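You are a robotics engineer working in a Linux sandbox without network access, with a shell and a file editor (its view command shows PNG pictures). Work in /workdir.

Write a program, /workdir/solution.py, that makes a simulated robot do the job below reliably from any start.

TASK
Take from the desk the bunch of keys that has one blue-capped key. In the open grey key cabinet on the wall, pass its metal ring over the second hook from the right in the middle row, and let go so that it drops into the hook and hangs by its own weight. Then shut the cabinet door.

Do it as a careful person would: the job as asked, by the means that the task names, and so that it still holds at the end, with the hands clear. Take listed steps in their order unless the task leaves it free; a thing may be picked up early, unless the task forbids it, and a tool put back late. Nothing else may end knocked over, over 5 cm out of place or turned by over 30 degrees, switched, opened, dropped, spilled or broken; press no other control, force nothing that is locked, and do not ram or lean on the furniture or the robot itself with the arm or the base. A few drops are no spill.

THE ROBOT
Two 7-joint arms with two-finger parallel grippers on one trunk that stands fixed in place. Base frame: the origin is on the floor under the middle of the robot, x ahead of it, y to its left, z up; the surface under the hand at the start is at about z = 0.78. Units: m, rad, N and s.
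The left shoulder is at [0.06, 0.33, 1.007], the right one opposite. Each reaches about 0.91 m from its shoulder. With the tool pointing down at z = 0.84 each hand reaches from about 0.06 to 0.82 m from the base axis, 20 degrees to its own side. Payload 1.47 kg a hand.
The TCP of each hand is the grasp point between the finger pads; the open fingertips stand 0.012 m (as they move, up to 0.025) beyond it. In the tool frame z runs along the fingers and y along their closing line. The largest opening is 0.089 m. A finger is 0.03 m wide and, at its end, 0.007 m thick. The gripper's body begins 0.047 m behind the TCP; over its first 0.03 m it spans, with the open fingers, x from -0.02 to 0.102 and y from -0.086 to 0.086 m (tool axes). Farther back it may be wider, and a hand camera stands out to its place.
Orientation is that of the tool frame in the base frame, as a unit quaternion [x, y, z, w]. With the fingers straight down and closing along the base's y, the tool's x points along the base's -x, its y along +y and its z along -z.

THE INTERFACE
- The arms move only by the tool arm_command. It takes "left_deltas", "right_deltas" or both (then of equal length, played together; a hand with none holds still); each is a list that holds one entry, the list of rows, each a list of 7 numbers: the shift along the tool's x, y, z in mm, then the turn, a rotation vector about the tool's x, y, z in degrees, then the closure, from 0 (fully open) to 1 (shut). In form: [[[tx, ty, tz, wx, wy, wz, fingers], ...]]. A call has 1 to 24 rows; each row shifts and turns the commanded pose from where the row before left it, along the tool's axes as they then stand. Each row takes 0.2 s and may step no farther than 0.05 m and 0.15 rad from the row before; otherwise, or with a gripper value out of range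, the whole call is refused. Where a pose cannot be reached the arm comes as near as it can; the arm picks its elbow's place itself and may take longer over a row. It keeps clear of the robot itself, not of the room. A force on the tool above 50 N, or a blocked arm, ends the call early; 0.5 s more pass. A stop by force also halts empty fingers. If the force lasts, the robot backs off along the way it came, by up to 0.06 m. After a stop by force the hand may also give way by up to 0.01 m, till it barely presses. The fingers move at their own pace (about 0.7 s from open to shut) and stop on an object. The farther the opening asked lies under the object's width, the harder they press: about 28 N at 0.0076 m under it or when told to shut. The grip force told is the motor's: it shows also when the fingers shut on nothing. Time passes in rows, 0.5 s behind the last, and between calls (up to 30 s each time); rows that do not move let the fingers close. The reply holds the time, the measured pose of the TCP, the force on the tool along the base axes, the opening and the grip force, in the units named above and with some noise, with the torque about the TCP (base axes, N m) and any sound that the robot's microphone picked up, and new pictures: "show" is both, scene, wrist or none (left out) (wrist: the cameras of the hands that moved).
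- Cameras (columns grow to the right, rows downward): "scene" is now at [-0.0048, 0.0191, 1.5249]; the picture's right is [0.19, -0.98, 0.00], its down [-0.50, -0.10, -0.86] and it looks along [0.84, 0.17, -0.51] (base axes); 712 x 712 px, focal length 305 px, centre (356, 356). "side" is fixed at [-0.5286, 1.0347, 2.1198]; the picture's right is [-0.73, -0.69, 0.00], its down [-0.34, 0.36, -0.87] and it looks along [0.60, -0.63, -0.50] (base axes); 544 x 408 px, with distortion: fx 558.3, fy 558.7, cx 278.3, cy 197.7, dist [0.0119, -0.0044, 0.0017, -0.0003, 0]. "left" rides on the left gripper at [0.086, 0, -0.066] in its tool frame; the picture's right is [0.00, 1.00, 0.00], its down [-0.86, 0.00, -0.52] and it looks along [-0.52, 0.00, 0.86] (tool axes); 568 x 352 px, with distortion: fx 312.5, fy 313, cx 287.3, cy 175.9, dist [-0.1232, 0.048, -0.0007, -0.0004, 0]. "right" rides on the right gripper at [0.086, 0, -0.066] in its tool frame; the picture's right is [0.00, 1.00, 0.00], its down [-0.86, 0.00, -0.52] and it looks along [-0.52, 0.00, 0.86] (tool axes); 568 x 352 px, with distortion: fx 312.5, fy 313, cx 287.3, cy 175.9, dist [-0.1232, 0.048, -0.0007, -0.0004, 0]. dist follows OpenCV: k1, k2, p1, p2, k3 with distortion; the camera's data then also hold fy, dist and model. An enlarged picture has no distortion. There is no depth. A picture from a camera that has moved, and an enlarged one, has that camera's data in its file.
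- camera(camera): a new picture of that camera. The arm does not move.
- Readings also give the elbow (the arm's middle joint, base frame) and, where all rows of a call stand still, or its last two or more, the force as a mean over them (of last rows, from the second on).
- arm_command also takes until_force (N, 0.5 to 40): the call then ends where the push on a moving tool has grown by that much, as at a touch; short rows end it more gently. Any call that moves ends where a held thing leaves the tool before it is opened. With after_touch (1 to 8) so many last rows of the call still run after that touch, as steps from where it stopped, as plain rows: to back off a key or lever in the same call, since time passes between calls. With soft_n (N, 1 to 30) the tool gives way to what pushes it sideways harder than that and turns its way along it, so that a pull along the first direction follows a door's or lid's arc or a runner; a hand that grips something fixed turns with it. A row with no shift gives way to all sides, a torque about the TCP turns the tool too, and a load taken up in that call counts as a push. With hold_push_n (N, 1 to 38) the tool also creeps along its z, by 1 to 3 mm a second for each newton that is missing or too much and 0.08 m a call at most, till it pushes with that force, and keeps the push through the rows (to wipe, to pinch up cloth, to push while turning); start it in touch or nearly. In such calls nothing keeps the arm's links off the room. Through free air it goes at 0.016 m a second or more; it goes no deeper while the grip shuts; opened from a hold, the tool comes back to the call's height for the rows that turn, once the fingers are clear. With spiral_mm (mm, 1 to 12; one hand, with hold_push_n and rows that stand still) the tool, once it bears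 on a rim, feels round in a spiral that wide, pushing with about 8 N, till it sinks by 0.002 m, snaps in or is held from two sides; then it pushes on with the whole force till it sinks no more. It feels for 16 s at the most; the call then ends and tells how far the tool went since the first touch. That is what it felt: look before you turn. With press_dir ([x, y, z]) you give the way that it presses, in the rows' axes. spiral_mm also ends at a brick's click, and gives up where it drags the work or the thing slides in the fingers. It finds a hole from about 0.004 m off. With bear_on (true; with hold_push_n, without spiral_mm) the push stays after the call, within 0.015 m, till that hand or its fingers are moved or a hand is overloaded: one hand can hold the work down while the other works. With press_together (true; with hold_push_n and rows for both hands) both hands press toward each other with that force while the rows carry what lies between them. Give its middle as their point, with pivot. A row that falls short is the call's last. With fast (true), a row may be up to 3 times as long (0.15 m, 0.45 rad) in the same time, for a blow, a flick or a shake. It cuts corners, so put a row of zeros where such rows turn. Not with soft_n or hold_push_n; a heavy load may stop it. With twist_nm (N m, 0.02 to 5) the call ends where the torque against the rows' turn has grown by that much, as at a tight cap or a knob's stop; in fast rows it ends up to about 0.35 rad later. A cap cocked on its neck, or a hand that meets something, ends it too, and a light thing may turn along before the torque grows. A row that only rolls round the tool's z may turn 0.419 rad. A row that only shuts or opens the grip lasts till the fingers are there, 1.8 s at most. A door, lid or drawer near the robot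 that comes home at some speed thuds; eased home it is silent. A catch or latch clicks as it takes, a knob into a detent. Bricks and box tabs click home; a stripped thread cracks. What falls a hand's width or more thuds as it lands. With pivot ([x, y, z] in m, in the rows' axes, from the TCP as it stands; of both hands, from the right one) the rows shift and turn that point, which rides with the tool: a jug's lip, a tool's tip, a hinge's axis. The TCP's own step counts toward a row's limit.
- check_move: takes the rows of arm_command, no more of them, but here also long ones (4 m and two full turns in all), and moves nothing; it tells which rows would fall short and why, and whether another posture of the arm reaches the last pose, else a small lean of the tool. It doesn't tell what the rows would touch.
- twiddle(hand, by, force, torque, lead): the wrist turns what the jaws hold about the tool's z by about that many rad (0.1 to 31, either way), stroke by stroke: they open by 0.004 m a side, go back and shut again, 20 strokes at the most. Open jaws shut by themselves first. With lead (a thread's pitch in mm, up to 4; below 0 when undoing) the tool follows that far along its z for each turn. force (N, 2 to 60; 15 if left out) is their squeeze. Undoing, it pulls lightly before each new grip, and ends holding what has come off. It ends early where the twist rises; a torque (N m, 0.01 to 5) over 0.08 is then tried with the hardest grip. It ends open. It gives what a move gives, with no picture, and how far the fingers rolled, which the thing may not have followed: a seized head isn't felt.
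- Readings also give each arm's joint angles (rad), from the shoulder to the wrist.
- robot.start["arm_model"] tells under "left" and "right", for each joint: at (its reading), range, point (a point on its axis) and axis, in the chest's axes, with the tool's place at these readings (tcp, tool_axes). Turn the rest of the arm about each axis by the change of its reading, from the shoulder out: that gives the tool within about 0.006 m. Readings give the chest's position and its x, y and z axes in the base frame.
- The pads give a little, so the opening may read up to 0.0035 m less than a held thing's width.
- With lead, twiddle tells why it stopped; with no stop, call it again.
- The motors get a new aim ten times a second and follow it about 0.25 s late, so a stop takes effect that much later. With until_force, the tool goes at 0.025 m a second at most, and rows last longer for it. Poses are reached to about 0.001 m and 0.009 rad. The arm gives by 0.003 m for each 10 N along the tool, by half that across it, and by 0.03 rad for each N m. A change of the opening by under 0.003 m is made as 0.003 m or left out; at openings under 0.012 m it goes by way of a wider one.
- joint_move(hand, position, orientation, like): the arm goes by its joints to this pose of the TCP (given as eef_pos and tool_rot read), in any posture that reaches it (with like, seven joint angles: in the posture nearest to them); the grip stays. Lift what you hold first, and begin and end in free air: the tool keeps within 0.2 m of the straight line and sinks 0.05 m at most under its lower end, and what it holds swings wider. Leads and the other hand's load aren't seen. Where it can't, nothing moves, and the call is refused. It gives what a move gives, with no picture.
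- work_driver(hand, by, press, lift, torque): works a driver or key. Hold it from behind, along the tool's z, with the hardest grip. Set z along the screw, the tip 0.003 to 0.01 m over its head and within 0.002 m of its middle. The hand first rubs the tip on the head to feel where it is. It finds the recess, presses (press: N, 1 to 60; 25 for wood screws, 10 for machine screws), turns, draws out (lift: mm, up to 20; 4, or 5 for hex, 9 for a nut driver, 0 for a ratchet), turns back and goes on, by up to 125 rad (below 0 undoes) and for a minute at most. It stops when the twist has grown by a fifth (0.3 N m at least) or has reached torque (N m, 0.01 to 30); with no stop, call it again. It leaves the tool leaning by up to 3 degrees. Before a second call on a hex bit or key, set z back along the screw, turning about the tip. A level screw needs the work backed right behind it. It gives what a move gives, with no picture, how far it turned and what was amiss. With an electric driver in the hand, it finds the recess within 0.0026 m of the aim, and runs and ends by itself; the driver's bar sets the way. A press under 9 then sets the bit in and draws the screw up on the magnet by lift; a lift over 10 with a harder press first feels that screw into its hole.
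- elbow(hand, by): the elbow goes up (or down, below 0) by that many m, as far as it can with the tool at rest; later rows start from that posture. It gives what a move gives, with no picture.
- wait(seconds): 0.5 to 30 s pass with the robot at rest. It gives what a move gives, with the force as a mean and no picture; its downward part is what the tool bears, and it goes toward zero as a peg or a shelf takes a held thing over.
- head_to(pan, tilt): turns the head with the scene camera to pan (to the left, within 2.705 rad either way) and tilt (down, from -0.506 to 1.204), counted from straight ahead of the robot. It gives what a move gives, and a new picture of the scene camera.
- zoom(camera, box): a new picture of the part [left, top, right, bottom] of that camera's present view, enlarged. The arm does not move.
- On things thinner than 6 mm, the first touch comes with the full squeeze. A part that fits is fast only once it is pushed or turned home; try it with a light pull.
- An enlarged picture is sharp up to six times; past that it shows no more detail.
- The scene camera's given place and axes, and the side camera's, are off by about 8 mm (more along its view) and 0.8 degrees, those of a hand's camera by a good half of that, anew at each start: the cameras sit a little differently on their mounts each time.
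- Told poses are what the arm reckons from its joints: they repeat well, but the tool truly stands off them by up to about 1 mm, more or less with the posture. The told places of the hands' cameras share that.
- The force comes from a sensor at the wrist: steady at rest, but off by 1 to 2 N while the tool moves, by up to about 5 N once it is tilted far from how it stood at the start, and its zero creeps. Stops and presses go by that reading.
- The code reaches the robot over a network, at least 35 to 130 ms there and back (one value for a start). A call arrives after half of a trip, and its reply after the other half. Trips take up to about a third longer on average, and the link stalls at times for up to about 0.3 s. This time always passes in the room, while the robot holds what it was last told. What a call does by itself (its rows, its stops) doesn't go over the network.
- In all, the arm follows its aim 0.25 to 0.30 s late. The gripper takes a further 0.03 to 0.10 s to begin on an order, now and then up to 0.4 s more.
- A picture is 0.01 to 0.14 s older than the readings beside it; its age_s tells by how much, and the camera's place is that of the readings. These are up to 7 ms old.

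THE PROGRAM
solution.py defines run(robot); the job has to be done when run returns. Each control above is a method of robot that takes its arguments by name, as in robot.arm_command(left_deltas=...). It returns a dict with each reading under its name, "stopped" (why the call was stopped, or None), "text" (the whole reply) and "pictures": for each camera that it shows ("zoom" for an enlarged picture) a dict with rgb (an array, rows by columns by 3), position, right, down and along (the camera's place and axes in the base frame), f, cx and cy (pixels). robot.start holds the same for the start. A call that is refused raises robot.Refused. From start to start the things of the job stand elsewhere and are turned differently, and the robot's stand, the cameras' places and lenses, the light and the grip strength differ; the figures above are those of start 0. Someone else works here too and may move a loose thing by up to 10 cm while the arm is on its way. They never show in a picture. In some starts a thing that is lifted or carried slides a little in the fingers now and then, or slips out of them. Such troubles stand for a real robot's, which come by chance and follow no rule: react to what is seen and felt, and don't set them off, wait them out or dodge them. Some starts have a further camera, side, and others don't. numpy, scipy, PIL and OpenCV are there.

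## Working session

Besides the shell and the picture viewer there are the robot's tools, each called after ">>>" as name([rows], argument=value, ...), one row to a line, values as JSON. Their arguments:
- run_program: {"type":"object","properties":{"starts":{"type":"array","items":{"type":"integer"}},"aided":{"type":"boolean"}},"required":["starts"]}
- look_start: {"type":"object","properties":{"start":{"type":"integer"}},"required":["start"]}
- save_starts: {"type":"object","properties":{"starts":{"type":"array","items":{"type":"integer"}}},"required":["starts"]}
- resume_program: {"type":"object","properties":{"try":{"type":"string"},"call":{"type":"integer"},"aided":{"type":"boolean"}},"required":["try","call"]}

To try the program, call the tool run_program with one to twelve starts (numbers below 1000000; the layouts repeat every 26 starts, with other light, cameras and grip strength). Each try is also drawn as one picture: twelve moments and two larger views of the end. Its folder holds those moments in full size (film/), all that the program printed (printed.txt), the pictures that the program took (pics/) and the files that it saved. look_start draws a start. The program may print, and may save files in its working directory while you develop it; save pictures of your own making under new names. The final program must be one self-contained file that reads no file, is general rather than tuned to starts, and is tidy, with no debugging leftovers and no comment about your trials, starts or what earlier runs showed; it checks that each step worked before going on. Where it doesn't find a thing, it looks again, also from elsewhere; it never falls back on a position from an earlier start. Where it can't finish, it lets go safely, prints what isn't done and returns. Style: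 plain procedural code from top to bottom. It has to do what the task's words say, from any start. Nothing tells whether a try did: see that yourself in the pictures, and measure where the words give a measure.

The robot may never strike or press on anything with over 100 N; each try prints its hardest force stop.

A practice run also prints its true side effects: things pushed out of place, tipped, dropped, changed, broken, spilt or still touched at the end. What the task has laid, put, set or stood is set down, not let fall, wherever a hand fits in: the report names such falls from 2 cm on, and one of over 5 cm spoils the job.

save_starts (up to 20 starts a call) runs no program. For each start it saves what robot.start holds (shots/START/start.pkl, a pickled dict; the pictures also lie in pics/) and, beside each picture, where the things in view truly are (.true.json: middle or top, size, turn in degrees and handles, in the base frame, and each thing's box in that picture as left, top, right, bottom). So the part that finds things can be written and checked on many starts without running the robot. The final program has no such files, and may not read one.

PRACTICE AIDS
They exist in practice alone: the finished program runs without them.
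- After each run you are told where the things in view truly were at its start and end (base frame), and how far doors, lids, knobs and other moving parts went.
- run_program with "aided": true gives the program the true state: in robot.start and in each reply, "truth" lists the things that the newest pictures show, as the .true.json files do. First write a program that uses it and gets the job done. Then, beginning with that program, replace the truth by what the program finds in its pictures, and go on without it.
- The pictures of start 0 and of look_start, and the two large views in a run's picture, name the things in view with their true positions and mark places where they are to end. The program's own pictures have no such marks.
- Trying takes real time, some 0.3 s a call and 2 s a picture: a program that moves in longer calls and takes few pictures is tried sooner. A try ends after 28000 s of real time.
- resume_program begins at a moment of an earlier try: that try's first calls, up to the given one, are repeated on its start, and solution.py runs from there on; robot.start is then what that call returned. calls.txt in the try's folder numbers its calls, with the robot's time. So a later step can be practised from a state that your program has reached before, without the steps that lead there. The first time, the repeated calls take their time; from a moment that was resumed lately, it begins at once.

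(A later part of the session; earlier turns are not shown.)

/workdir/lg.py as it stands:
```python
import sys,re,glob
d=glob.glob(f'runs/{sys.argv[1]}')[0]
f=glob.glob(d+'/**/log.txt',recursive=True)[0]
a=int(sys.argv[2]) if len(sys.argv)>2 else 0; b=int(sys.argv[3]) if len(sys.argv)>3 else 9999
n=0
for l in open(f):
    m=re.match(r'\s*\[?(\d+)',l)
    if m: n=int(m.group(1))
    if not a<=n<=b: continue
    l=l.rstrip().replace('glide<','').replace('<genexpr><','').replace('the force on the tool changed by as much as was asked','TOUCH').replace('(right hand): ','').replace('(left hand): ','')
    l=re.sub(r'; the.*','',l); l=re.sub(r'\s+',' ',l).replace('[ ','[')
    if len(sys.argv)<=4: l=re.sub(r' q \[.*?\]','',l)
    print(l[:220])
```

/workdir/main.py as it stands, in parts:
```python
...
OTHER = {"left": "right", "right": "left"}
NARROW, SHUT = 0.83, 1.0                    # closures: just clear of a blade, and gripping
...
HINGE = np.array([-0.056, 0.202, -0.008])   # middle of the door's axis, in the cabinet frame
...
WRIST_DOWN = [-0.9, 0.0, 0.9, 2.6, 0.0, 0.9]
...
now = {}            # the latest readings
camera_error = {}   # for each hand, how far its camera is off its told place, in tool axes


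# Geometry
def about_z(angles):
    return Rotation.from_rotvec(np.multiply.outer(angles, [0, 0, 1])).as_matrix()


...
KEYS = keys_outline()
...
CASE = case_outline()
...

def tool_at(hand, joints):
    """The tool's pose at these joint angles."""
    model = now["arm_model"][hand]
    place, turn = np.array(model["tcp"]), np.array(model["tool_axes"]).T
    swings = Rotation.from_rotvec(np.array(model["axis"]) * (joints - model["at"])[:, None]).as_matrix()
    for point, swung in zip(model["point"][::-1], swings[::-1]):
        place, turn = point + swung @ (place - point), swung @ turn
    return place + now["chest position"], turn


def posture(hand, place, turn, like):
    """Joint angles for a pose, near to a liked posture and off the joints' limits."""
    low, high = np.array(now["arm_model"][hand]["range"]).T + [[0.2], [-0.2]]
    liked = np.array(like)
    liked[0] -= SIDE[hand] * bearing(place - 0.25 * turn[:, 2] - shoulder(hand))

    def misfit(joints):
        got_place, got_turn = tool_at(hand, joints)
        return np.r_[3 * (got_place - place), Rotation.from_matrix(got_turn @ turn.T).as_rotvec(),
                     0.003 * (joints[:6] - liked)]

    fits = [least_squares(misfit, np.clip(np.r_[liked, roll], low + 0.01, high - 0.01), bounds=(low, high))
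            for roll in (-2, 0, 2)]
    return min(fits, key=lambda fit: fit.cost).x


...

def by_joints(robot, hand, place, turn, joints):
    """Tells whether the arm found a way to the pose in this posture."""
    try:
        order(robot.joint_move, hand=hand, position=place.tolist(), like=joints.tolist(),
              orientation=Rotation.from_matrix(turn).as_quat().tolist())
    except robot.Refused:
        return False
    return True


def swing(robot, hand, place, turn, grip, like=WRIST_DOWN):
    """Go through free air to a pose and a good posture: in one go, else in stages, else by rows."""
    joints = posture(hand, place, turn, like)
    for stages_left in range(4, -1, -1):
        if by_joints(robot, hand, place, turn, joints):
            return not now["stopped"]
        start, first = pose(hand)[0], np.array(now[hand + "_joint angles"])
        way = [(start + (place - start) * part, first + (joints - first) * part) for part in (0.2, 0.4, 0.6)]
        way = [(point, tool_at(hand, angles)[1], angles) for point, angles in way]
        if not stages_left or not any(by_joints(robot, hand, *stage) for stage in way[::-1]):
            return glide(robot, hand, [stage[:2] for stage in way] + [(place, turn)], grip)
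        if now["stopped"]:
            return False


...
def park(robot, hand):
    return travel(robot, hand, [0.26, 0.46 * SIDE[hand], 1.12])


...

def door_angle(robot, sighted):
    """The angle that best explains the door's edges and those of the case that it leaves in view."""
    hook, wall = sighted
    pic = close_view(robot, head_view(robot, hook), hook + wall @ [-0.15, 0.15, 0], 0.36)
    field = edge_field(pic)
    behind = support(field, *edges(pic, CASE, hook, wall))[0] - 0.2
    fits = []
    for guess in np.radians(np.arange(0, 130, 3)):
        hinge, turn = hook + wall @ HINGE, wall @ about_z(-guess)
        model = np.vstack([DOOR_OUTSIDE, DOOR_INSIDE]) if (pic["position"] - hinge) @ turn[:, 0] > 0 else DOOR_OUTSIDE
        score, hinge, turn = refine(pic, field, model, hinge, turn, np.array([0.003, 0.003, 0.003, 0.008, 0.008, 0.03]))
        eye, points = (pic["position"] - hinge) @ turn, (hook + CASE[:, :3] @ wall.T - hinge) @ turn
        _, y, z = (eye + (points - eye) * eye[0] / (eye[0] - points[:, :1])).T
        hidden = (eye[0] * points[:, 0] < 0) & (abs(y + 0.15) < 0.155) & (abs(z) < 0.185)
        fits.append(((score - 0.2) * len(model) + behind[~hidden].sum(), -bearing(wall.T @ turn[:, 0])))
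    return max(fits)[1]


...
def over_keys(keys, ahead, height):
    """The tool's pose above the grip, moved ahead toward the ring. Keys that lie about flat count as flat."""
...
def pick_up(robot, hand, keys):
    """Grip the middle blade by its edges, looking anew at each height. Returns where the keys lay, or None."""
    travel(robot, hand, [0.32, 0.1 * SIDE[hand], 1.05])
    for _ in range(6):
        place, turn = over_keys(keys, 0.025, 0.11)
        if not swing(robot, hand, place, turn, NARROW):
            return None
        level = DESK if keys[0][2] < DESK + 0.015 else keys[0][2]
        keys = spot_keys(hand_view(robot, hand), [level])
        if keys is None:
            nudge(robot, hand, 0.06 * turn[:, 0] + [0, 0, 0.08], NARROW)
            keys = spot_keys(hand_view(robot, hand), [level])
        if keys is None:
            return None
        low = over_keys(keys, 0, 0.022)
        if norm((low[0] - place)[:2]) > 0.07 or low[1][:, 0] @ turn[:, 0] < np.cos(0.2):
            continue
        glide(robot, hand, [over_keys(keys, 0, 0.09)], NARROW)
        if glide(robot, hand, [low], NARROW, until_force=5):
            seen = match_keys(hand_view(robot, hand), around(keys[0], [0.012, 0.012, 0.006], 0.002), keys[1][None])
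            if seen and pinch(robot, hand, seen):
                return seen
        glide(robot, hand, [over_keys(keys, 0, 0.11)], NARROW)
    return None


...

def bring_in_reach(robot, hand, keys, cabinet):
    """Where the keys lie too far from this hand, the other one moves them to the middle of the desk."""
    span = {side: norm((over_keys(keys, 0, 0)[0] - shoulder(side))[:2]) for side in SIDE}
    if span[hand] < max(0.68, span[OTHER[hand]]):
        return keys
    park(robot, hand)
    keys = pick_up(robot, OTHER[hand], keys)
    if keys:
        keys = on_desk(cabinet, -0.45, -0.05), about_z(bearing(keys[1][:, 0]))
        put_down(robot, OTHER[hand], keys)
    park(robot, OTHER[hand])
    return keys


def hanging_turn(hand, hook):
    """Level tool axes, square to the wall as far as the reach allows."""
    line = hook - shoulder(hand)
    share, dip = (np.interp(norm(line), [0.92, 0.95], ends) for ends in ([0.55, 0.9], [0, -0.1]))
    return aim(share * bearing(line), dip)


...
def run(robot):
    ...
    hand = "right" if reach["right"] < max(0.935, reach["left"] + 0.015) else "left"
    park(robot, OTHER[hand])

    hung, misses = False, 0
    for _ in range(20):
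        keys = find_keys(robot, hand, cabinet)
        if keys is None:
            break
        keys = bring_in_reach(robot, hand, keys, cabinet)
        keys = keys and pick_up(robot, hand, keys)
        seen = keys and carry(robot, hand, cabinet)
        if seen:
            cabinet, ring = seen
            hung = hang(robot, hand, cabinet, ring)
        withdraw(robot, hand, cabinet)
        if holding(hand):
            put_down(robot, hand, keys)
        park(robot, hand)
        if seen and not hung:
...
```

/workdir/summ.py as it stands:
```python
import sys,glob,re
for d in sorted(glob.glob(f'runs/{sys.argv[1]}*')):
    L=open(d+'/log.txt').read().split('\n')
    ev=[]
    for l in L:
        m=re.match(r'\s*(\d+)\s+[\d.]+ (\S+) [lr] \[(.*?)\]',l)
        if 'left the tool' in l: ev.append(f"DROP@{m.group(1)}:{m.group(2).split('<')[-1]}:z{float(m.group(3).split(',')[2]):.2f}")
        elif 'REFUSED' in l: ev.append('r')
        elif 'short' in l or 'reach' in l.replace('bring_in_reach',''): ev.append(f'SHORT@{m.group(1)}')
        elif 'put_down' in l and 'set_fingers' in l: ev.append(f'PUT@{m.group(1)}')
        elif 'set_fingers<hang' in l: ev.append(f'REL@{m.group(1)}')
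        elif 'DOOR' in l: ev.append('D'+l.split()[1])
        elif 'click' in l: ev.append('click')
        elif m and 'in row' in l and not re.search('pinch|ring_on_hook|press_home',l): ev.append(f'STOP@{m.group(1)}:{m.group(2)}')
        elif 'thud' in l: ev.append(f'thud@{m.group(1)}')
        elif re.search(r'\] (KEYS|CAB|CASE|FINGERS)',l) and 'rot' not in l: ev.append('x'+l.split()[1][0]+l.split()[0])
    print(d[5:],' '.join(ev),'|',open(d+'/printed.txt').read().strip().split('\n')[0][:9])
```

```bash
cd /workdir && python3 - <<'E'
s=open('main.py').read()
def rep(a,b):
    global s
    assert s.count(a)==1,(s.count(a),a)
    s=s.replace(a,b)
rep('''camera_error = {}   # for each hand, how far its camera is off its told place, in tool axes
''','''camera_error = {}   # for each hand, how far its camera is off its told place, in tool axes
obstacles = []      # the wall, the case and the open door as boxes: middle, axes and half sizes
''')
i=s.index('def tool_at('); j=s.index('def posture(')
s=s[:i]+'''def arm_at(hand, joints):
    """The places of the joints and of the TCP, and the tool's axes, at these joint angles."""
    model = now["arm_model"][hand]
    points, turn = np.vstack([model["point"], model["tcp"]]), np.array(model["tool_axes"]).T
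    swings = Rotation.from_rotvec(np.array(model["axis"]) * (joints - model["at"])[:, None]).as_matrix()
    for k in range(6, -1, -1):
        points[k + 1:] = points[k] + (points[k + 1:] - points[k]) @ swings[k].T
        turn = swings[k] @ turn
    return points + now["chest position"], turn


def clearance(points):
    """How far the middle line of the forearm and the wrist keeps from the obstacles."""
    line = np.linspace(points[[3, 5]], points[[5, 6]], 9).reshape(-1, 3)
    return min(norm(np.maximum(abs((line - middle) @ axes) - half, 0), axis=1).min()
               for middle, axes, half in obstacles)


'''+s[j:]
rep('''        got_place, got_turn = tool_at(hand, joints)
        return np.r_[3 * (got_place - place), Rotation''','''        points, got_turn = arm_at(hand, joints)
        return np.r_[3 * (points[-1] - place), Rotation''')
rep("tool_at(hand, angles)[1]","arm_at(hand, angles)[1]")
rep('''def by_joints(''','''def in_safe_reach(hand, place, turn):
    points = arm_at(hand, posture(hand, place, turn, WRIST_DOWN))[0]
    return norm(points[-1] - place) < 0.004 and clearance(points) > 0.095


def by_joints(''')
rep('''        if not swing(robot, hand, place, turn, NARROW):
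            return None
        level''','''        if not (in_safe_reach(hand, place, turn) and swing(robot, hand, place, turn, NARROW)):
            return None
        level''')
i=s.index('def bring_in_reach('); j=s.index('def hanging_turn(')
s=s[:i]+s[j:]
rep('''        keys = bring_in_reach(robot, hand, keys, cabinet)
        keys = keys and pick_up(robot, hand, keys)
''','''        if not in_safe_reach(hand, *over_keys(keys, 0.025, 0.11)):
            break
        keys = pick_up(robot, hand, keys)
''')
rep('''def door_angle(''','''def note_obstacles(cabinet, angle):
    hook, wall = cabinet
    door = wall @ about_z(-angle)
    obstacles[:] = [(hook + wall @ [0.53, 0, 0], wall, [0.5, 2, 2]),
                    (hook + wall @ [0, 0.0525, -0.009], wall, [0.037, 0.15, 0.18]),
                    (hook + wall @ HINGE + door @ [0.009, -0.15, 0], door, [0.009, 0.15, 0.18])]


def door_angle(''')
rep('''    park(robot, OTHER[hand])

    hung''','''    park(robot, OTHER[hand])
    note_obstacles(cabinet, door_angle(robot, sighted))

    hung''')
open('main.py','w').write(s)
t=open('summ.py').read()
t=t.replace("""        elif re.search(r'\\] (KEYS|CAB|CASE|FINGERS)',l) and 'rot' not in l: ev.append('x'+l.split()[1][0]+l.split()[0])""","""        elif re.search(r'\\] (KEYS|CAB|CASE|FINGERS)',l) and 'rot' not in l:
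            e='x'+l.split()[1][0]+l.split()[0]
            if e not in ev and sum(x[0]=='x' for x in ev)<8: ev.append(e)""")
open('summ.py','w').write(t)
E
cat main.py tail.py > solution.py; python3 -c "import solution"; python3 summ.py 014_start0; python3 lg.py 014_start0 3 14
```

```text
014_start0 xK[5] xK[7] xK[9] xK[11] REL@37 D105.5 D28.1 click D-1.5 | Done: the
 3 7.0 travel<park r [0.2601, -0.4605, 1.1198] F [-0.2, 0.0, 0.1] w 0.0148 g 0.0
 [5] KEYS 0.60/0.4 1.0s [342.7 -185.9 782.1] rot [-5.1 -3.5 -28.3] ERR [6.7 -0.8 4.3]
 [5] KEYS 0.34/0.4 0.8s
 [5] KEYS 0.35/0.4 1.0s
 [5] KEYS 0.26/0.4 1.2s
 [5] KEYS 0.23/0.4 0.9s
 [7] KEYS 0.28/0.4 0.5s
 [7] KEYS 0.22/0.4 0.5s
 [7] KEYS 0.30/0.4 0.5s
 [7] KEYS 0.20/0.4 0.4s
 [7] KEYS 0.23/0.4 0.5s
 [9] KEYS 0.27/0.4 1.5s
 [9] KEYS 0.27/0.4 0.6s
 [9] KEYS 0.32/0.4 1.3s
 [9] KEYS 0.25/0.4 0.6s
 [9] KEYS 0.12/0.4 0.7s
 [11] KEYS 0.28/0.4 1.7s
 [11] KEYS 0.27/0.4 1.4s
 [11] KEYS 0.26/0.4 0.9s
 [11] KEYS 0.28/0.4 0.5s
 [11] KEYS 0.25/0.4 0.9s
 [13] KEYS 0.61/0.4 0.4s [339.6 -190. 784.6] rot [-0.7 -2.2 -28.2] ERR [3.7 -5.2 6. ]
 14 27.5 travel<pick_up l [0.3202, 0.1007, 1.0495] F [0.1, 0.1, -0.1] w 0.0156 g 0.1
```

>>> run_program(starts=[34,35,36,37,38,52,54,55,56,57], aided=true)

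```text
start 34: the program ran to its end; ended at 117 s after 67 calls; force stops 0; side effects: none; picture: runs/016_start34/film.png
truly, at the start (base frame, m): bunch of keys middle [0.343, 0.015, 0.783], turned 148.0 degrees; middle fourth key hook top [0.766, -0.053, 1.388], turned -90.0 degrees; key cabinet door middle [0.563, 0.18, 1.38], turned to 105.0 degrees (shut 0.0, open 105.0); right code wheel middle [0.713, 0.39, 1.308], turned to 0.0 degrees (shut 0.0, open 300.0); middle code wheel middle [0.713, 0.45, 1.308], turned to 0.0 degrees (shut 0.0, open 300.0); key safe door middle [0.723, 0.449, 1.283], turned to 0.0 degrees (shut 0.0, open 110.0); alarm test key middle [0.355, 0.302, 0.806], slid to -0.0 (shut 0.0, open 0.002); alarm battery flap middle [0.407, 0.33, 0.805], turned to -0.0 degrees (shut 0.0, open 110.0); left code wheel middle [0.713, 0.51, 1.308], turned to 0.0 degrees (shut 0.0, open 300.0); carbon monoxide alarm middle [0.375, 0.33, 0.792], turned -90.0 degrees; alkaline battery middle [0.399, 0.328, 0.791], turned -90.0 degrees; key card middle [0.34, -0.34, 0.781], turned -104.0 degrees
truly, at the end (base frame, m): bunch of keys middle [0.764, -0.053, 1.358], turned 133.0 degrees; middle fourth key hook top [0.766, -0.053, 1.388], turned -90.0 degrees; key cabinet door middle [0.718, -0.001, 1.38], turned to -0.0 degrees (shut 0.0, open 105.0); pen middle [0.36, 0.5, 0.785], turned -20.0 degrees; new key card middle [0.37, -0.48, 0.781], turned -82.0 degrees; alarm test key middle [0.355, 0.302, 0.806], slid to -0.0 (shut 0.0, open 0.002); key card middle [0.34, -0.34, 0.781], turned -104.0 degrees; carbon monoxide alarm middle [0.375, 0.33, 0.792], turned -90.0 degrees; alarm battery flap middle [0.407, 0.33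, 0.805], turned to -0.0 degrees (shut 0.0, open 110.0); alkaline battery middle [0.399, 0.328, 0.791], turned -90.0 degrees; mug middle [0.328, -0.774, 0.896], turned -130.0 degrees; erase key middle [0.516, -0.486, 0.804], slid to -0.0 (shut 0.0, open 0.002); guest registration card middle [0.37, 0.66, 0.78], turned -86.0 degrees; write key middle [0.55, -0.486, 0.804], slid to -0.0 (shut 0.0, open 0.002); kettle lid middle [0.551, -0.785, 1.065], turned to -0.0 degrees (shut 0.0, open 82.0); nights dial middle [0.615, -0.47, 0.857], turned to 0.0 degrees (shut 0.0, open 200.0)
truly, parts that move: key cabinet door turns from 0 (shut) to 105 (open) degrees: 105 at the start, -0 to 105 on the way, -0 at the end; right code wheel turns from 0 (shut) to 300 (open) degrees: 0 at the start, 0 to 0 on the way, 0 at the end; middle code wheel turns from 0 (shut) to 300 (open) degrees: 0 at the start, 0 to 0 on the way, 0 at the end; key safe door turns from 0 (shut) to 110 (open) degrees: 0 at the start, 0 to 0 on the way, 0 at the end; alarm test key slides from 0 (shut) to 2 (open) mm: -0 at the start, -0 to -0 on the way, -0 at the end; alarm battery flap turns from 0 (shut) to 110 (open) degrees: -0 at the start, -0 to -0 on the way, -0 at the end; left code wheel turns from 0 (shut) to 300 (open) degrees: 0 at the start, 0 to 0 on the way, 0 at the end; terminal C key slides from 0 (shut) to 2 (open) mm: -0 at the start, -0 to -0 on the way, -0 at the end
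Done: the keys hang on their hook and the cabinet door is shut.
cal {'right': array([-3.7,  3.7, 10.2])} calls 66 time 117.4

start 35: the program ran to its end; ended at 110 s after 61 calls; force stops 0; side effects: none; picture: runs/016_start35/film.png
truly, at the start (base frame, m): bunch of keys middle [0.373, -0.129, 0.783], turned 107.0 degrees; middle fourth key hook top [0.766, -0.053, 1.388], turned -90.0 degrees; key cabinet door middle [0.563, 0.18, 1.38], turned to 105.0 degrees (shut 0.0, open 105.0); right code wheel middle [0.713, 0.39, 1.308], turned to 0.0 degrees (shut 0.0, open 300.0); middle code wheel middle [0.713, 0.45, 1.308], turned to 0.0 degrees (shut 0.0, open 300.0); key safe door middle [0.723, 0.449, 1.283], turned to 0.0 degrees (shut 0.0, open 110.0); alarm test key middle [0.355, 0.302, 0.806], slid to -0.0 (shut 0.0, open 0.002); alarm battery flap middle [0.407, 0.33, 0.805], turned to -0.0 degrees (shut 0.0, open 110.0); left code wheel middle [0.713, 0.51, 1.308], turned to 0.0 degrees (shut 0.0, open 300.0); carbon monoxide alarm middle [0.375, 0.33, 0.792], turned -90.0 degrees; alkaline battery middle [0.399, 0.328, 0.791], turned -90.0 degrees; key card middle [0.34, -0.34, 0.781], turned -104.0 degrees
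truly, at the end (base frame, m): bunch of keys middle [0.765, -0.053, 1.358], turned 113.0 degrees; middle fourth key hook top [0.766, -0.053, 1.388], turned -90.0 degrees; key cabinet door middle [0.718, -0.001, 1.38], turned to -0.0 degrees (shut 0.0, open 105.0); pen middle [0.36, 0.5, 0.785], turned -20.0 degrees; new key card middle [0.37, -0.48, 0.781], turned -82.0 degrees; alarm test key middle [0.355, 0.302, 0.806], slid to -0.0 (shut 0.0, open 0.002); key card middle [0.34, -0.34, 0.781], turned -104.0 degrees; carbon monoxide alarm middle [0.375, 0.33, 0.792], turned -90.0 degrees; alarm battery flap middle [0.407, 0.33, 0.805], turned to -0.0 degrees (shut 0.0, open 110.0); alkaline battery middle [0.399, 0.328, 0.791], turned -90.0 degrees; mug middle [0.328, -0.774, 0.896], turned -130.0 degrees; erase key middle [0.516, -0.486, 0.804], slid to -0.0 (shut 0.0, open 0.002); guest registration card middle [0.37, 0.66, 0.78], turned -86.0 degrees; write key middle [0.55, -0.486, 0.804], slid to -0.0 (shut 0.0, open 0.002); kettle lid middle [0.551, -0.785, 1.065], turned to -0.0 degrees (shut 0.0, open 82.0); nights dial middle [0.615, -0.47, 0.857], turned to 0.0 degrees (shut 0.0, open 200.0)
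truly, parts that move: key cabinet door turns from 0 (shut) to 105 (open) degrees: 105 at the start, -0 to 105 on the way, -0 at the end; right code wheel turns from 0 (shut) to 300 (open) degrees: 0 at the start, 0 to 0 on the way, 0 at the end; middle code wheel turns from 0 (shut) to 300 (open) degrees: 0 at the start, 0 to 0 on the way, 0 at the end; key safe door turns from 0 (shut) to 110 (open) degrees: 0 at the start, 0 to 0 on the way, 0 at the end; alarm test key slides from 0 (shut) to 2 (open) mm: -0 at the start, -0 to -0 on the way, -0 at the end; alarm battery flap turns from 0 (shut) to 110 (open) degrees: -0 at the start, -0 to -0 on the way, -0 at the end; left code wheel turns from 0 (shut) to 300 (open) degrees: 0 at the start, 0 to 0 on the way, 0 at the end; terminal C key slides from 0 (shut) to 2 (open) mm: -0 at the start, -0 to -0 on the way, -0 at the end
Done: the keys hang on their hook and the cabinet door is shut.
cal {'right': array([-1.8, -1. , -0.7])} calls 59 time 109.9

start 36: the program ran to its end; ended at 106 s after 57 calls; force stops 0; side effects: none; picture: runs/016_start36/film.png
truly, at the start (base frame, m): bunch of keys middle [0.369, -0.194, 0.783], turned 160.0 degrees; middle fourth key hook top [0.766, -0.153, 1.388], turned -90.0 degrees; key cabinet door middle [0.563, 0.08, 1.38], turned to 105.0 degrees (shut 0.0, open 105.0); middle code wheel middle [0.713, 0.35, 1.308], turned to 0.0 degrees (shut 0.0, open 300.0); right code wheel middle [0.713, 0.29, 1.308], turned to 0.0 degrees (shut 0.0, open 300.0); key safe door middle [0.723, 0.349, 1.283], turned to 0.0 degrees (shut 0.0, open 110.0); left code wheel middle [0.713, 0.41, 1.308], turned to 0.0 degrees (shut 0.0, open 300.0); terminal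 OK key middle [0.449, -0.279, 0.816], slid to -0.0 (shut 0.0, open 0.002); terminal 0 key middle [0.449, -0.25, 0.816], slid to -0.0 (shut 0.0, open 0.002); terminal 9 key middle [0.474, -0.279, 0.816], slid to -0.0 (shut 0.0, open 0.002); alarm battery flap middle [0.407, 0.23, 0.805], turned to -0.0 degrees (shut 0.0, open 110.0); alarm test key middle [0.355, 0.202, 0.806], slid to -0.0 (shut 0.0, open 0.002); terminal C key middle [0.449, -0.221, 0.816], slid to -0.0 (shut 0.0, open 0.002); terminal 8 key middle [0.474, -0.25, 0.816], slid to -0.0 (shut 0.0, open 0.002)
truly, at the end (base frame, m): bunch of keys middle [0.765, -0.153, 1.357], turned 151.0 degrees; middle fourth key hook top [0.766, -0.153, 1.388], turned -90.0 degrees; key cabinet door middle [0.718, -0.101, 1.38], turned to -0.0 degrees (shut 0.0, open 105.0); key card middle [0.34, -0.44, 0.781], turned -104.0 degrees; pen middle [0.36, 0.4, 0.785], turned -20.0 degrees; guest registration card middle [0.37, 0.56, 0.78], turned -86.0 degrees; new key card middle [0.37, -0.58, 0.781], turned -82.0 degrees; terminal OK key middle [0.449, -0.279, 0.816], slid to -0.0 (shut 0.0, open 0.002); terminal 9 key middle [0.474, -0.279, 0.816], slid to -0.0 (shut 0.0, open 0.002); terminal 0 key middle [0.449, -0.25, 0.816], slid to -0.0 (shut 0.0, open 0.002); carbon monoxide alarm middle [0.375, 0.23, 0.792], turned -90.0 degrees; alarm battery flap middle [0.407, 0.23, 0.805], turned to -0.0 degrees (shut 0.0, open 110.0); alarm test key middle [0.355, 0.202, 0.806], slid to -0.0 (shut 0.0, open 0.002); erase key middle [0.516, -0.586, 0.804], slid to -0.0 (shut 0.0, open 0.002); alkaline battery middle [0.399, 0.228, 0.791], turned -90.0 degrees; terminal 6 key middle [0.499, -0.279, 0.816], slid to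 -0.0 (shut 0.0, open 0.002)
truly, parts that move: key cabinet door turns from 0 (shut) to 105 (open) degrees: 105 at the start, -0 to 105 on the way, -0 at the end; middle code wheel turns from 0 (shut) to 300 (open) degrees: 0 at the start, 0 to 0 on the way, 0 at the end; right code wheel turns from 0 (shut) to 300 (open) degrees: 0 at the start, 0 to 0 on the way, 0 at the end; key safe door turns from 0 (shut) to 110 (open) degrees: 0 at the start, 0 to 0 on the way, 0 at the end; left code wheel turns from 0 (shut) to 300 (open) degrees: 0 at the start, 0 to 0 on the way, 0 at the end; terminal OK key slides from 0 (shut) to 2 (open) mm: -0 at the start, -0 to -0 on the way, -0 at the end; terminal 0 key slides from 0 (shut) to 2 (open) mm: -0 at the start, -0 to -0 on the way, -0 at the end; terminal 9 key slides from 0 (shut) to 2 (open) mm: -0 at the start, -0 to -0 on the way, -0 at the end
Done: the keys hang on their hook and the cabinet door is shut.
cal {'right': array([-1.8, -1.6, -1.1])} calls 57 time 105.5

start 37: the program ran to its end; ended at 124 s after 71 calls; force stops 0; side effects: none; picture: runs/016_start37/film.png
truly, at the start (base frame, m): bunch of keys middle [0.387, -0.125, 0.783], turned 72.0 degrees; middle fourth key hook top [0.766, -0.153, 1.388], turned -90.0 degrees; key cabinet door middle [0.563, 0.08, 1.38], turned to 105.0 degrees (shut 0.0, open 105.0); middle code wheel middle [0.713, 0.35, 1.308], turned to 0.0 degrees (shut 0.0, open 300.0); right code wheel middle [0.713, 0.29, 1.308], turned to 0.0 degrees (shut 0.0, open 300.0); key safe door middle [0.723, 0.349, 1.283], turned to 0.0 degrees (shut 0.0, open 110.0); left code wheel middle [0.713, 0.41, 1.308], turned to 0.0 degrees (shut 0.0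, open 300.0); terminal OK key middle [0.449, -0.279, 0.816], slid to -0.0 (shut 0.0, open 0.002); terminal 0 key middle [0.449, -0.25, 0.816], slid to -0.0 (shut 0.0, open 0.002); terminal 9 key middle [0.474, -0.279, 0.816], slid to -0.0 (shut 0.0, open 0.002); alarm battery flap middle [0.407, 0.23, 0.805], turned to -0.0 degrees (shut 0.0, open 110.0); alarm test key middle [0.355, 0.202, 0.806], slid to -0.0 (shut 0.0, open 0.002); terminal C key middle [0.449, -0.221, 0.816], slid to -0.0 (shut 0.0, open 0.002); terminal 8 key middle [0.474, -0.25, 0.816], slid to -0.0 (shut 0.0, open 0.002)
truly, at the end (base frame, m): bunch of keys middle [0.765, -0.153, 1.358], turned 156.0 degrees; middle fourth key hook top [0.766, -0.153, 1.388], turned -90.0 degrees; key cabinet door middle [0.718, -0.101, 1.38], turned to -0.0 degrees (shut 0.0, open 105.0); key card middle [0.34, -0.44, 0.781], turned -104.0 degrees; pen middle [0.36, 0.4, 0.785], turned -20.0 degrees; guest registration card middle [0.37, 0.56, 0.78], turned -86.0 degrees; new key card middle [0.37, -0.58, 0.781], turned -82.0 degrees; terminal OK key middle [0.449, -0.279, 0.816], slid to -0.0 (shut 0.0, open 0.002); terminal 9 key middle [0.474, -0.279, 0.816], slid to -0.0 (shut 0.0, open 0.002); terminal 0 key middle [0.449, -0.25, 0.816], slid to -0.0 (shut 0.0, open 0.002); carbon monoxide alarm middle [0.375, 0.23, 0.792], turned -90.0 degrees; alarm battery flap middle [0.407, 0.23, 0.805], turned to -0.0 degrees (shut 0.0, open 110.0); alarm test key middle [0.355, 0.202, 0.806], slid to -0.0 (shut 0.0, open 0.002); alkaline battery middle [0.399, 0.228, 0.791], turned -90.0 degrees; erase key middle [0.516, -0.586, 0.804], slid to -0.0 (shut 0.0, open 0.002); terminal 6 key middle [0.499,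 -0.279, 0.816], slid to -0.0 (shut 0.0, open 0.002)
truly, parts that move: key cabinet door turns from 0 (shut) to 105 (open) degrees: 105 at the start, -0 to 105 on the way, -0 at the end; middle code wheel turns from 0 (shut) to 300 (open) degrees: 0 at the start, 0 to 0 on the way, 0 at the end; right code wheel turns from 0 (shut) to 300 (open) degrees: 0 at the start, 0 to 0 on the way, 0 at the end; key safe door turns from 0 (shut) to 110 (open) degrees: 0 at the start, 0 to 0 on the way, 0 at the end; left code wheel turns from 0 (shut) to 300 (open) degrees: 0 at the start, 0 to 0 on the way, 0 at the end; terminal OK key slides from 0 (shut) to 2 (open) mm: -0 at the start, -0 to -0 on the way, -0 at the end; terminal 0 key slides from 0 (shut) to 2 (open) mm: -0 at the start, -0 to -0 on the way, -0 at the end; terminal 9 key slides from 0 (shut) to 2 (open) mm: -0 at the start, -0 to -0 on the way, -0 at the end
Done: the keys hang on their hook and the cabinet door is shut.
cal {'right': array([-2.2,  0.2,  8.1])} calls 70 time 123.6

start 38: the program ran to its end; ended at 106 s after 59 calls; force stops 0; side effects: none; picture: runs/016_start38/film.png
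truly, at the start (base frame, m): bunch of keys middle [0.286, 0.033, 0.783], turned -60.0 degrees; middle fourth key hook top [0.766, -0.053, 1.388], turned -90.0 degrees; key cabinet door middle [0.563, 0.18, 1.38], turned to 105.0 degrees (shut 0.0, open 105.0); right code wheel middle [0.713, 0.39, 1.308], turned to 0.0 degrees (shut 0.0, open 300.0); middle code wheel middle [0.713, 0.45, 1.308], turned to 0.0 degrees (shut 0.0, open 300.0); key safe door middle [0.723, 0.449, 1.283], turned to 0.0 degrees (shut 0.0, open 110.0); alarm test key middle [0.355, 0.302, 0.806], slid to -0.0 (shut 0.0, open 0.002); alarm battery flap middle [0.407, 0.33, 0.805], turned to -0.0 degrees (shut 0.0, open 110.0); left code wheel middle [0.713, 0.51, 1.308], turned to 0.0 degrees (shut 0.0, open 300.0); carbon monoxide alarm middle [0.375, 0.33, 0.792], turned -90.0 degrees; alkaline battery middle [0.399, 0.328, 0.791], turned -90.0 degrees; key card middle [0.34, -0.34, 0.781], turned -104.0 degrees
truly, at the end (base frame, m): bunch of keys middle [0.764, -0.053, 1.358], turned 137.0 degrees; middle fourth key hook top [0.766, -0.053, 1.388], turned -90.0 degrees; key cabinet door middle [0.718, -0.001, 1.38], turned to -0.0 degrees (shut 0.0, open 105.0); pen middle [0.36, 0.5, 0.785], turned -20.0 degrees; new key card middle [0.37, -0.48, 0.781], turned -82.0 degrees; alarm test key middle [0.355, 0.302, 0.806], slid to -0.0 (shut 0.0, open 0.002); carbon monoxide alarm middle [0.375, 0.33, 0.792], turned -90.0 degrees; key card middle [0.34, -0.34, 0.781], turned -104.0 degrees; alarm battery flap middle [0.407, 0.33, 0.805], turned to -0.0 degrees (shut 0.0, open 110.0); alkaline battery middle [0.399, 0.328, 0.791], turned -90.0 degrees; mug middle [0.328, -0.774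, 0.896], turned -130.0 degrees; erase key middle [0.516, -0.486, 0.804], slid to -0.0 (shut 0.0, open 0.002); guest registration card middle [0.37, 0.66, 0.78], turned -86.0 degrees; write key middle [0.55, -0.486, 0.804], slid to -0.0 (shut 0.0, open 0.002); kettle lid middle [0.551, -0.785, 1.065], turned to -0.0 degrees (shut 0.0, open 82.0); nights dial middle [0.615, -0.47, 0.857], turned to 0.0 degrees (shut 0.0, open 200.0)
truly, parts that move: key cabinet door turns from 0 (shut) to 105 (open) degrees: 105 at the start, -0 to 105 on the way, -0 at the end; right code wheel turns from 0 (shut) to 300 (open) degrees: 0 at the start, 0 to 0 on the way, 0 at the end; middle code wheel turns from 0 (shut) to 300 (open) degrees: 0 at the start, 0 to 0 on the way, 0 at the end; key safe door turns from 0 (shut) to 110 (open) degrees: 0 at the start, 0 to 0 on the way, 0 at the end; alarm test key slides from 0 (shut) to 2 (open) mm: -0 at the start, -0 to -0 on the way, -0 at the end; alarm battery flap turns from 0 (shut) to 110 (open) degrees: -0 at the start, -0 to -0 on the way, -0 at the end; left code wheel turns from 0 (shut) to 300 (open) degrees: 0 at the start, 0 to 0 on the way, 0 at the end; terminal C key slides from 0 (shut) to 2 (open) mm: -0 at the start, -0 to -0 on the way, -0 at the end
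Done: the keys hang on their hook and the cabinet door is shut.
cal {'right': array([ 3.6,  0.9, -4.2])} calls 58 time 106.2

start 52: the program ran to its end; ended at 126 s after 65 calls; force stops 0; side effects: none; picture: runs/016_start52/film.png
truly, at the start (base frame, m): bunch of keys middle [0.355, -0.195, 0.783], turned -29.0 degrees; middle fourth key hook top [0.866, 0.047, 1.388], turned -90.0 degrees; key cabinet door middle [0.663, 0.28, 1.38], turned to 105.0 degrees (shut 0.0, open 105.0); alarm test key middle [0.455, 0.402, 0.806], slid to -0.0 (shut 0.0, open 0.002)
truly, at the end (base frame, m): bunch of keys middle [0.865, 0.047, 1.358], turned 58.0 degrees; middle fourth key hook top [0.866, 0.047, 1.388], turned -90.0 degrees; key cabinet door middle [0.818, 0.099, 1.38], turned to -0.0 degrees (shut 0.0, open 105.0); mug middle [0.428, -0.674, 0.896], turned -130.0 degrees; alarm test key middle [0.455, 0.402, 0.806], slid to -0.0 (shut 0.0, open 0.002); carbon monoxide alarm middle [0.475, 0.43, 0.792], turned -90.0 degrees; alarm battery flap middle [0.507, 0.43, 0.805], turned to -0.0 degrees (shut 0.0, open 110.0); alkaline battery middle [0.499, 0.428, 0.791], turned -90.0 degrees; new key card middle [0.47, -0.38, 0.781], turned -82.0 degrees; pen middle [0.46, 0.6, 0.785], turned -20.0 degrees; key card middle [0.44, -0.24, 0.781], turned -104.0 degrees
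truly, parts that move: key cabinet door turns from 0 (shut) to 105 (open) degrees: 105 at the start, -0 to 105 on the way, -0 at the end; alarm test key slides from 0 (shut) to 2 (open) mm: -0 at the start, -0 to -0 on the way, -0 at the end; terminal C key slides from 0 (shut) to 2 (open) mm: -0 at the start, -0 to -0 on the way, -0 at the end; terminal 0 key slides from 0 (shut) to 2 (open) mm: -0 at the start, -0 to -0 on the way, -0 at the end; terminal 7 key slides from 0 (shut) to 2 (open) mm: -0 at the start, -0 to -0 on the way, -0 at the end; terminal OK key slides from 0 (shut) to 2 (open) mm: -0 at the start, -0 to -0 on the way, -0 at the end; terminal 8 key slides from 0 (shut) to 2 (open) mm: -0 at the start, -0 to -0 on the way, -0 at the end; terminal 4 key slides from 0 (shut) to 2 (open) mm: -0 at the start, -0 to -0 on the way, -0 at the end
Done: the keys hang on their hook and the cabinet door is shut.
cal {'left': array([-6.8,  0.4,  6. ])} calls 65 time 125.5

start 54: the program ran to its end; ended at 118 s after 67 calls; force stops 0; side effects: none; picture: runs/016_start54/film.png
truly, at the start (base frame, m): bunch of keys middle [0.261, -0.058, 0.783], turned -83.0 degrees; middle fourth key hook top [0.766, -0.053, 1.388], turned -90.0 degrees; key cabinet door middle [0.563, 0.18, 1.38], turned to 105.0 degrees (shut 0.0, open 105.0); right code wheel middle [0.713, 0.39, 1.308], turned to 0.0 degrees (shut 0.0, open 300.0); middle code wheel middle [0.713, 0.45, 1.308], turned to 0.0 degrees (shut 0.0, open 300.0); key safe door middle [0.723, 0.449, 1.283], turned to 0.0 degrees (shut 0.0, open 110.0); alarm test key middle [0.355, 0.302, 0.806], slid to -0.0 (shut 0.0, open 0.002); alarm battery flap middle [0.407, 0.33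, 0.805], turned to -0.0 degrees (shut 0.0, open 110.0); left code wheel middle [0.713, 0.51, 1.308], turned to 0.0 degrees (shut 0.0, open 300.0); carbon monoxide alarm middle [0.375, 0.33, 0.792], turned -90.0 degrees; alkaline battery middle [0.399, 0.328, 0.791], turned -90.0 degrees; key card middle [0.34, -0.34, 0.781], turned -104.0 degrees
truly, at the end (base frame, m): bunch of keys middle [0.764, -0.053, 1.358], turned 167.0 degrees; middle fourth key hook top [0.766, -0.053, 1.388], turned -90.0 degrees; key cabinet door middle [0.718, -0.001, 1.38], turned to -0.0 degrees (shut 0.0, open 105.0); pen middle [0.36, 0.5, 0.785], turned -20.0 degrees; new key card middle [0.37, -0.48, 0.781], turned -82.0 degrees; alarm test key middle [0.355, 0.302, 0.806], slid to -0.0 (shut 0.0, open 0.002); key card middle [0.34, -0.34, 0.781], turned -104.0 degrees; carbon monoxide alarm middle [0.375, 0.33, 0.792], turned -90.0 degrees; alarm battery flap middle [0.407, 0.33, 0.805], turned to -0.0 degrees (shut 0.0, open 110.0); alkaline battery middle [0.399, 0.328, 0.791], turned -90.0 degrees; mug middle [0.328, -0.774, 0.896], turned -130.0 degrees; erase key middle [0.516, -0.486, 0.804], slid to -0.0 (shut 0.0, open 0.002); guest registration card middle [0.37, 0.66, 0.78], turned -86.0 degrees; write key middle [0.55, -0.486, 0.804], slid to -0.0 (shut 0.0, open 0.002); kettle lid middle [0.551, -0.785, 1.065], turned to -0.0 degrees (shut 0.0, open 82.0); nights dial middle [0.615, -0.47, 0.857], turned to 0.0 degrees (shut 0.0, open 200.0)
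truly, parts that move: key cabinet door turns from 0 (shut) to 105 (open) degrees: 105 at the start, -0 to 105 on the way, -0 at the end; right code wheel turns from 0 (shut) to 300 (open) degrees: 0 at the start, 0 to 0 on the way, 0 at the end; middle code wheel turns from 0 (shut) to 300 (open) degrees: 0 at the start, 0 to 0 on the way, 0 at the end; key safe door turns from 0 (shut) to 110 (open) degrees: 0 at the start, 0 to 0 on the way, 0 at the end; alarm test key slides from 0 (shut) to 2 (open) mm: -0 at the start, -0 to -0 on the way, -0 at the end; alarm battery flap turns from 0 (shut) to 110 (open) degrees: -0 at the start, -0 to -0 on the way, -0 at the end; left code wheel turns from 0 (shut) to 300 (open) degrees: 0 at the start, 0 to 0 on the way, 0 at the end; terminal C key slides from 0 (shut) to 2 (open) mm: -0 at the start, -0 to -0 on the way, -0 at the end
Done: the keys hang on their hook and the cabinet door is shut.
cal {'right': array([ 0.6, -3.4,  0.1])} calls 66 time 117.6

start 55: the program ran to its end; ended at 136 s after 79 calls; force stops 0; side effects: none; picture: runs/016_start55/film.png
truly, at the start (base frame, m): bunch of keys middle [0.371, 0.006, 0.783], turned 103.0 degrees; middle fourth key hook top [0.816, -0.003, 1.388], turned -90.0 degrees; key cabinet door middle [0.613, 0.23, 1.38], turned to 105.0 degrees (shut 0.0, open 105.0); alarm test key middle [0.405, 0.352, 0.806], slid to -0.0 (shut 0.0, open 0.002); alarm battery flap middle [0.457, 0.38, 0.805], turned to -0.0 degrees (shut 0.0, open 110.0)
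truly, at the end (base frame, m): bunch of keys middle [0.814, -0.003, 1.358], turned 101.0 degrees; middle fourth key hook top [0.816, -0.003, 1.388], turned -90.0 degrees; key cabinet door middle [0.768, 0.049, 1.38], turned to -0.0 degrees (shut 0.0, open 105.0); alarm test key middle [0.405, 0.352, 0.806], slid to -0.0 (shut 0.0, open 0.002); mug middle [0.378, -0.724, 0.896], turned -130.0 degrees; carbon monoxide alarm middle [0.425, 0.38, 0.792], turned -90.0 degrees; pen middle [0.41, 0.55, 0.785], turned -20.0 degrees; alarm battery flap middle [0.457, 0.38, 0.805], turned to -0.0 degrees (shut 0.0, open 110.0); alkaline battery middle [0.449, 0.378, 0.791], turned -90.0 degrees; erase key middle [0.566, -0.436, 0.804], slid to -0.0 (shut 0.0, open 0.002); kettle lid middle [0.601, -0.735, 1.065], turned to -0.0 degrees (shut 0.0, open 82.0)
truly, parts that move: key cabinet door turns from 0 (shut) to 105 (open) degrees: 105 at the start, -0 to 105 on the way, -0 at the end; alarm test key slides from 0 (shut) to 2 (open) mm: -0 at the start, -0 to -0 on the way, -0 at the end; alarm battery flap turns from 0 (shut) to 110 (open) degrees: -0 at the start, -0 to -0 on the way, -0 at the end; terminal 0 key slides from 0 (shut) to 2 (open) mm: -0 at the start, -0 to -0 on the way, -0 at the end; terminal OK key slides from 0 (shut) to 2 (open) mm: -0 at the start, -0 to -0 on the way, -0 at the end; terminal C key slides from 0 (shut) to 2 (open) mm: -0 at the start, -0 to -0 on the way, -0 at the end; terminal 8 key slides from 0 (shut) to 2 (open) mm: -0 at the start, -0 to -0 on the way, -0 at the end; terminal 9 key slides from 0 (shut) to 2 (open) mm: -0 at the start, -0 to -0 on the way, -0 at the end
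Done: the keys hang on their hook and the cabinet door is shut.
cal {'right': array([-1.4,  1. ,  3.1])} calls 78 time 135.7

start 56: the program ran to its end; ended at 111 s after 59 calls; force stops 0; side effects: none; picture: runs/016_start56/film.png
truly, at the start (base frame, m): bunch of keys middle [0.254, -0.012, 0.783], turned -122.0 degrees; middle fourth key hook top [0.766, -0.003, 1.388], turned -90.0 degrees; key cabinet door middle [0.563, 0.23, 1.38], turned to 105.0 degrees (shut 0.0, open 105.0); alarm test key middle [0.355, 0.352, 0.806], slid to -0.0 (shut 0.0, open 0.002); middle code wheel middle [0.713, 0.5, 1.308], turned to 0.0 degrees (shut 0.0, open 300.0); key safe door middle [0.723, 0.499, 1.283], turned to 0.0 degrees (shut 0.0, open 110.0); alarm battery flap middle [0.407, 0.38, 0.805], turned to -0.0 degrees (shut 0.0, open 110.0); carbon monoxide alarm middle [0.375, 0.38, 0.792], turned -90.0 degrees; alkaline battery middle [0.399, 0.378, 0.791], turned -90.0 degrees
truly, at the end (base frame, m): bunch of keys middle [0.764, -0.003, 1.358], turned -14.0 degrees; middle fourth key hook top [0.766, -0.003, 1.388], turned -90.0 degrees; key cabinet door middle [0.718, 0.049, 1.38], turned to -0.0 degrees (shut 0.0, open 105.0); alarm test key middle [0.355, 0.352, 0.806], slid to -0.0 (shut 0.0, open 0.002); mug middle [0.328, -0.724, 0.896], turned -130.0 degrees; carbon monoxide alarm middle [0.375, 0.38, 0.792], turned -90.0 degrees; alarm battery flap middle [0.407, 0.38, 0.805], turned to -0.0 degrees (shut 0.0, open 110.0); new key card middle [0.37, -0.43, 0.781], turned -82.0 degrees; pen middle [0.36, 0.55, 0.785], turned -20.0 degrees; alkaline battery middle [0.399, 0.378, 0.791], turned -90.0 degrees; key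 card middle [0.34, -0.29, 0.781], turned -104.0 degrees; kettle lid middle [0.551, -0.735, 1.065], turned to -0.0 degrees (shut 0.0, open 82.0); erase key middle [0.516, -0.436, 0.804], slid to -0.0 (shut 0.0, open 0.002); write key middle [0.55, -0.436, 0.804], slid to -0.0 (shut 0.0, open 0.002); guest registration card middle [0.37, 0.71, 0.78], turned -86.0 degrees; nights dial middle [0.615, -0.42, 0.857], turned to 0.0 degrees (shut 0.0, open 200.0)
truly, parts that move: key cabinet door turns from 0 (shut) to 105 (open) degrees: 105 at the start, -0 to 105 on the way, -0 at the end; alarm test key slides from 0 (shut) to 2 (open) mm: -0 at the start, -0 to -0 on the way, -0 at the end; middle code wheel turns from 0 (shut) to 300 (open) degrees: 0 at the start, 0 to 0 on the way, 0 at the end; key safe door turns from 0 (shut) to 110 (open) degrees: 0 at the start, 0 to 0 on the way, 0 at the end; alarm battery flap turns from 0 (shut) to 110 (open) degrees: -0 at the start, -0 to -0 on the way, -0 at the end; terminal 0 key slides from 0 (shut) to 2 (open) mm: -0 at the start, -0 to -0 on the way, -0 at the end; terminal OK key slides from 0 (shut) to 2 (open) mm: -0 at the start, -0 to -0 on the way, -0 at the end; terminal C key slides from 0 (shut) to 2 (open) mm: -0 at the start, -0 to -0 on the way, -0 at the end
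Done: the keys hang on their hook and the cabinet door is shut.
cal {'right': array([ 0.4,  4.7, -3.9])} calls 58 time 110.6

start 57: the program ran to its end; ended at 136 s after 73 calls; force stops 0; side effects: none; picture: runs/016_start57/film.png
truly, at the start (base frame, m): bunch of keys middle [0.311, -0.211, 0.783], turned 104.0 degrees; middle fourth key hook top [0.816, 0.047, 1.388], turned -90.0 degrees; key cabinet door middle [0.613, 0.28, 1.38], turned to 105.0 degrees (shut 0.0, open 105.0); alarm test key middle [0.405, 0.402, 0.806], slid to -0.0 (shut 0.0, open 0.002)
truly, at the end (base frame, m): bunch of keys middle [0.814, 0.047, 1.358], turned 142.0 degrees; middle fourth key hook top [0.816, 0.047, 1.388], turned -90.0 degrees; key cabinet door middle [0.768, 0.099, 1.38], turned to -0.0 degrees (shut 0.0, open 105.0); mug middle [0.378, -0.674, 0.896], turned -130.0 degrees; alarm test key middle [0.405, 0.402, 0.806], slid to -0.0 (shut 0.0, open 0.002); carbon monoxide alarm middle [0.425, 0.43, 0.792], turned -90.0 degrees; alarm battery flap middle [0.457, 0.43, 0.805], turned to -0.0 degrees (shut 0.0, open 110.0); alkaline battery middle [0.449, 0.428, 0.791], turned -90.0 degrees; new key card middle [0.42, -0.38, 0.781], turned -82.0 degrees; pen middle [0.41, 0.6, 0.785], turned -20.0 degrees; kettle lid middle [0.601, -0.685, 1.065], turned to -0.0 degrees (shut 0.0, open 82.0); key card middle [0.39, -0.24, 0.781], turned -104.0 degrees; erase key middle [0.566, -0.386, 0.804], slid to -0.0 (shut 0.0, open 0.002)
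truly, parts that move: key cabinet door turns from 0 (shut) to 105 (open) degrees: 105 at the start, -0 to 105 on the way, -0 at the end; alarm test key slides from 0 (shut) to 2 (open) mm: -0 at the start, -0 to -0 on the way, -0 at the end; alarm battery flap turns from 0 (shut) to 110 (open) degrees: -0 at the start, -0 to -0 on the way, -0 at the end; terminal OK key slides from 0 (shut) to 2 (open) mm: -0 at the start, -0 to -0 on the way, -0 at the end; terminal 0 key slides from 0 (shut) to 2 (open) mm: -0 at the start, -0 to -0 on the way, -0 at the end; terminal C key slides from 0 (shut) to 2 (open) mm: -0 at the start, -0 to -0 on the way, -0 at the end; terminal 9 key slides from 0 (shut) to 2 (open) mm: -0 at the start, -0 to -0 on the way, -0 at the end; terminal 8 key slides from 0 (shut) to 2 (open) mm: -0 at the start, -0 to -0 on the way, -0 at the end
Done: the keys hang on their hook and the cabinet door is shut.
cal {'right': array([-5.4,  2.8,  7.5])} calls 73 time 136.2
```

```bash
cd /workdir && python3 summ.py 016
```

```text
016_start34 D104.7 xK[13] r REL@40 D104.8 D28.4 click D-1.1 | Done: the
016_start35 D104.7 r REL@32 D105.2 D28.5 r click D-0.8 | Done: the
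016_start36 D104.6 REL@31 D104.6 D28.0 click D-0.5 | Done: the
016_start37 D104.6 DROP@19:pick_up:z0.90 r REL@44 D104.6 D27.0 click D-0.4 | Done: the
016_start38 D105.1 r REL@32 D105.1 D27.4 click D-1.0 | Done: the
016_start52 D105.8 xK[7] xK[9] xK[11] xK[13] REL@39 D105.5 D27.8 click D1.6 | Done: the
016_start54 D104.9 xK[13] r REL@40 D105.1 D28.8 click D-0.6 | Done: the
016_start55 D105.3 xK[13] xK[16] DROP@27:pick_up:z0.90 r REL@52 D105.3 D28.1 click D-1.3 | Done: the
016_start56 D104.9 r REL@32 D104.9 D29.0 click D-0.2 | Done: the
016_start57 D105.5 xK[7] xK[9] xK[11] xK[13] xK[21] xK[24] REL@47 D105.7 D26.9 click D-1.2 | Done: the
```

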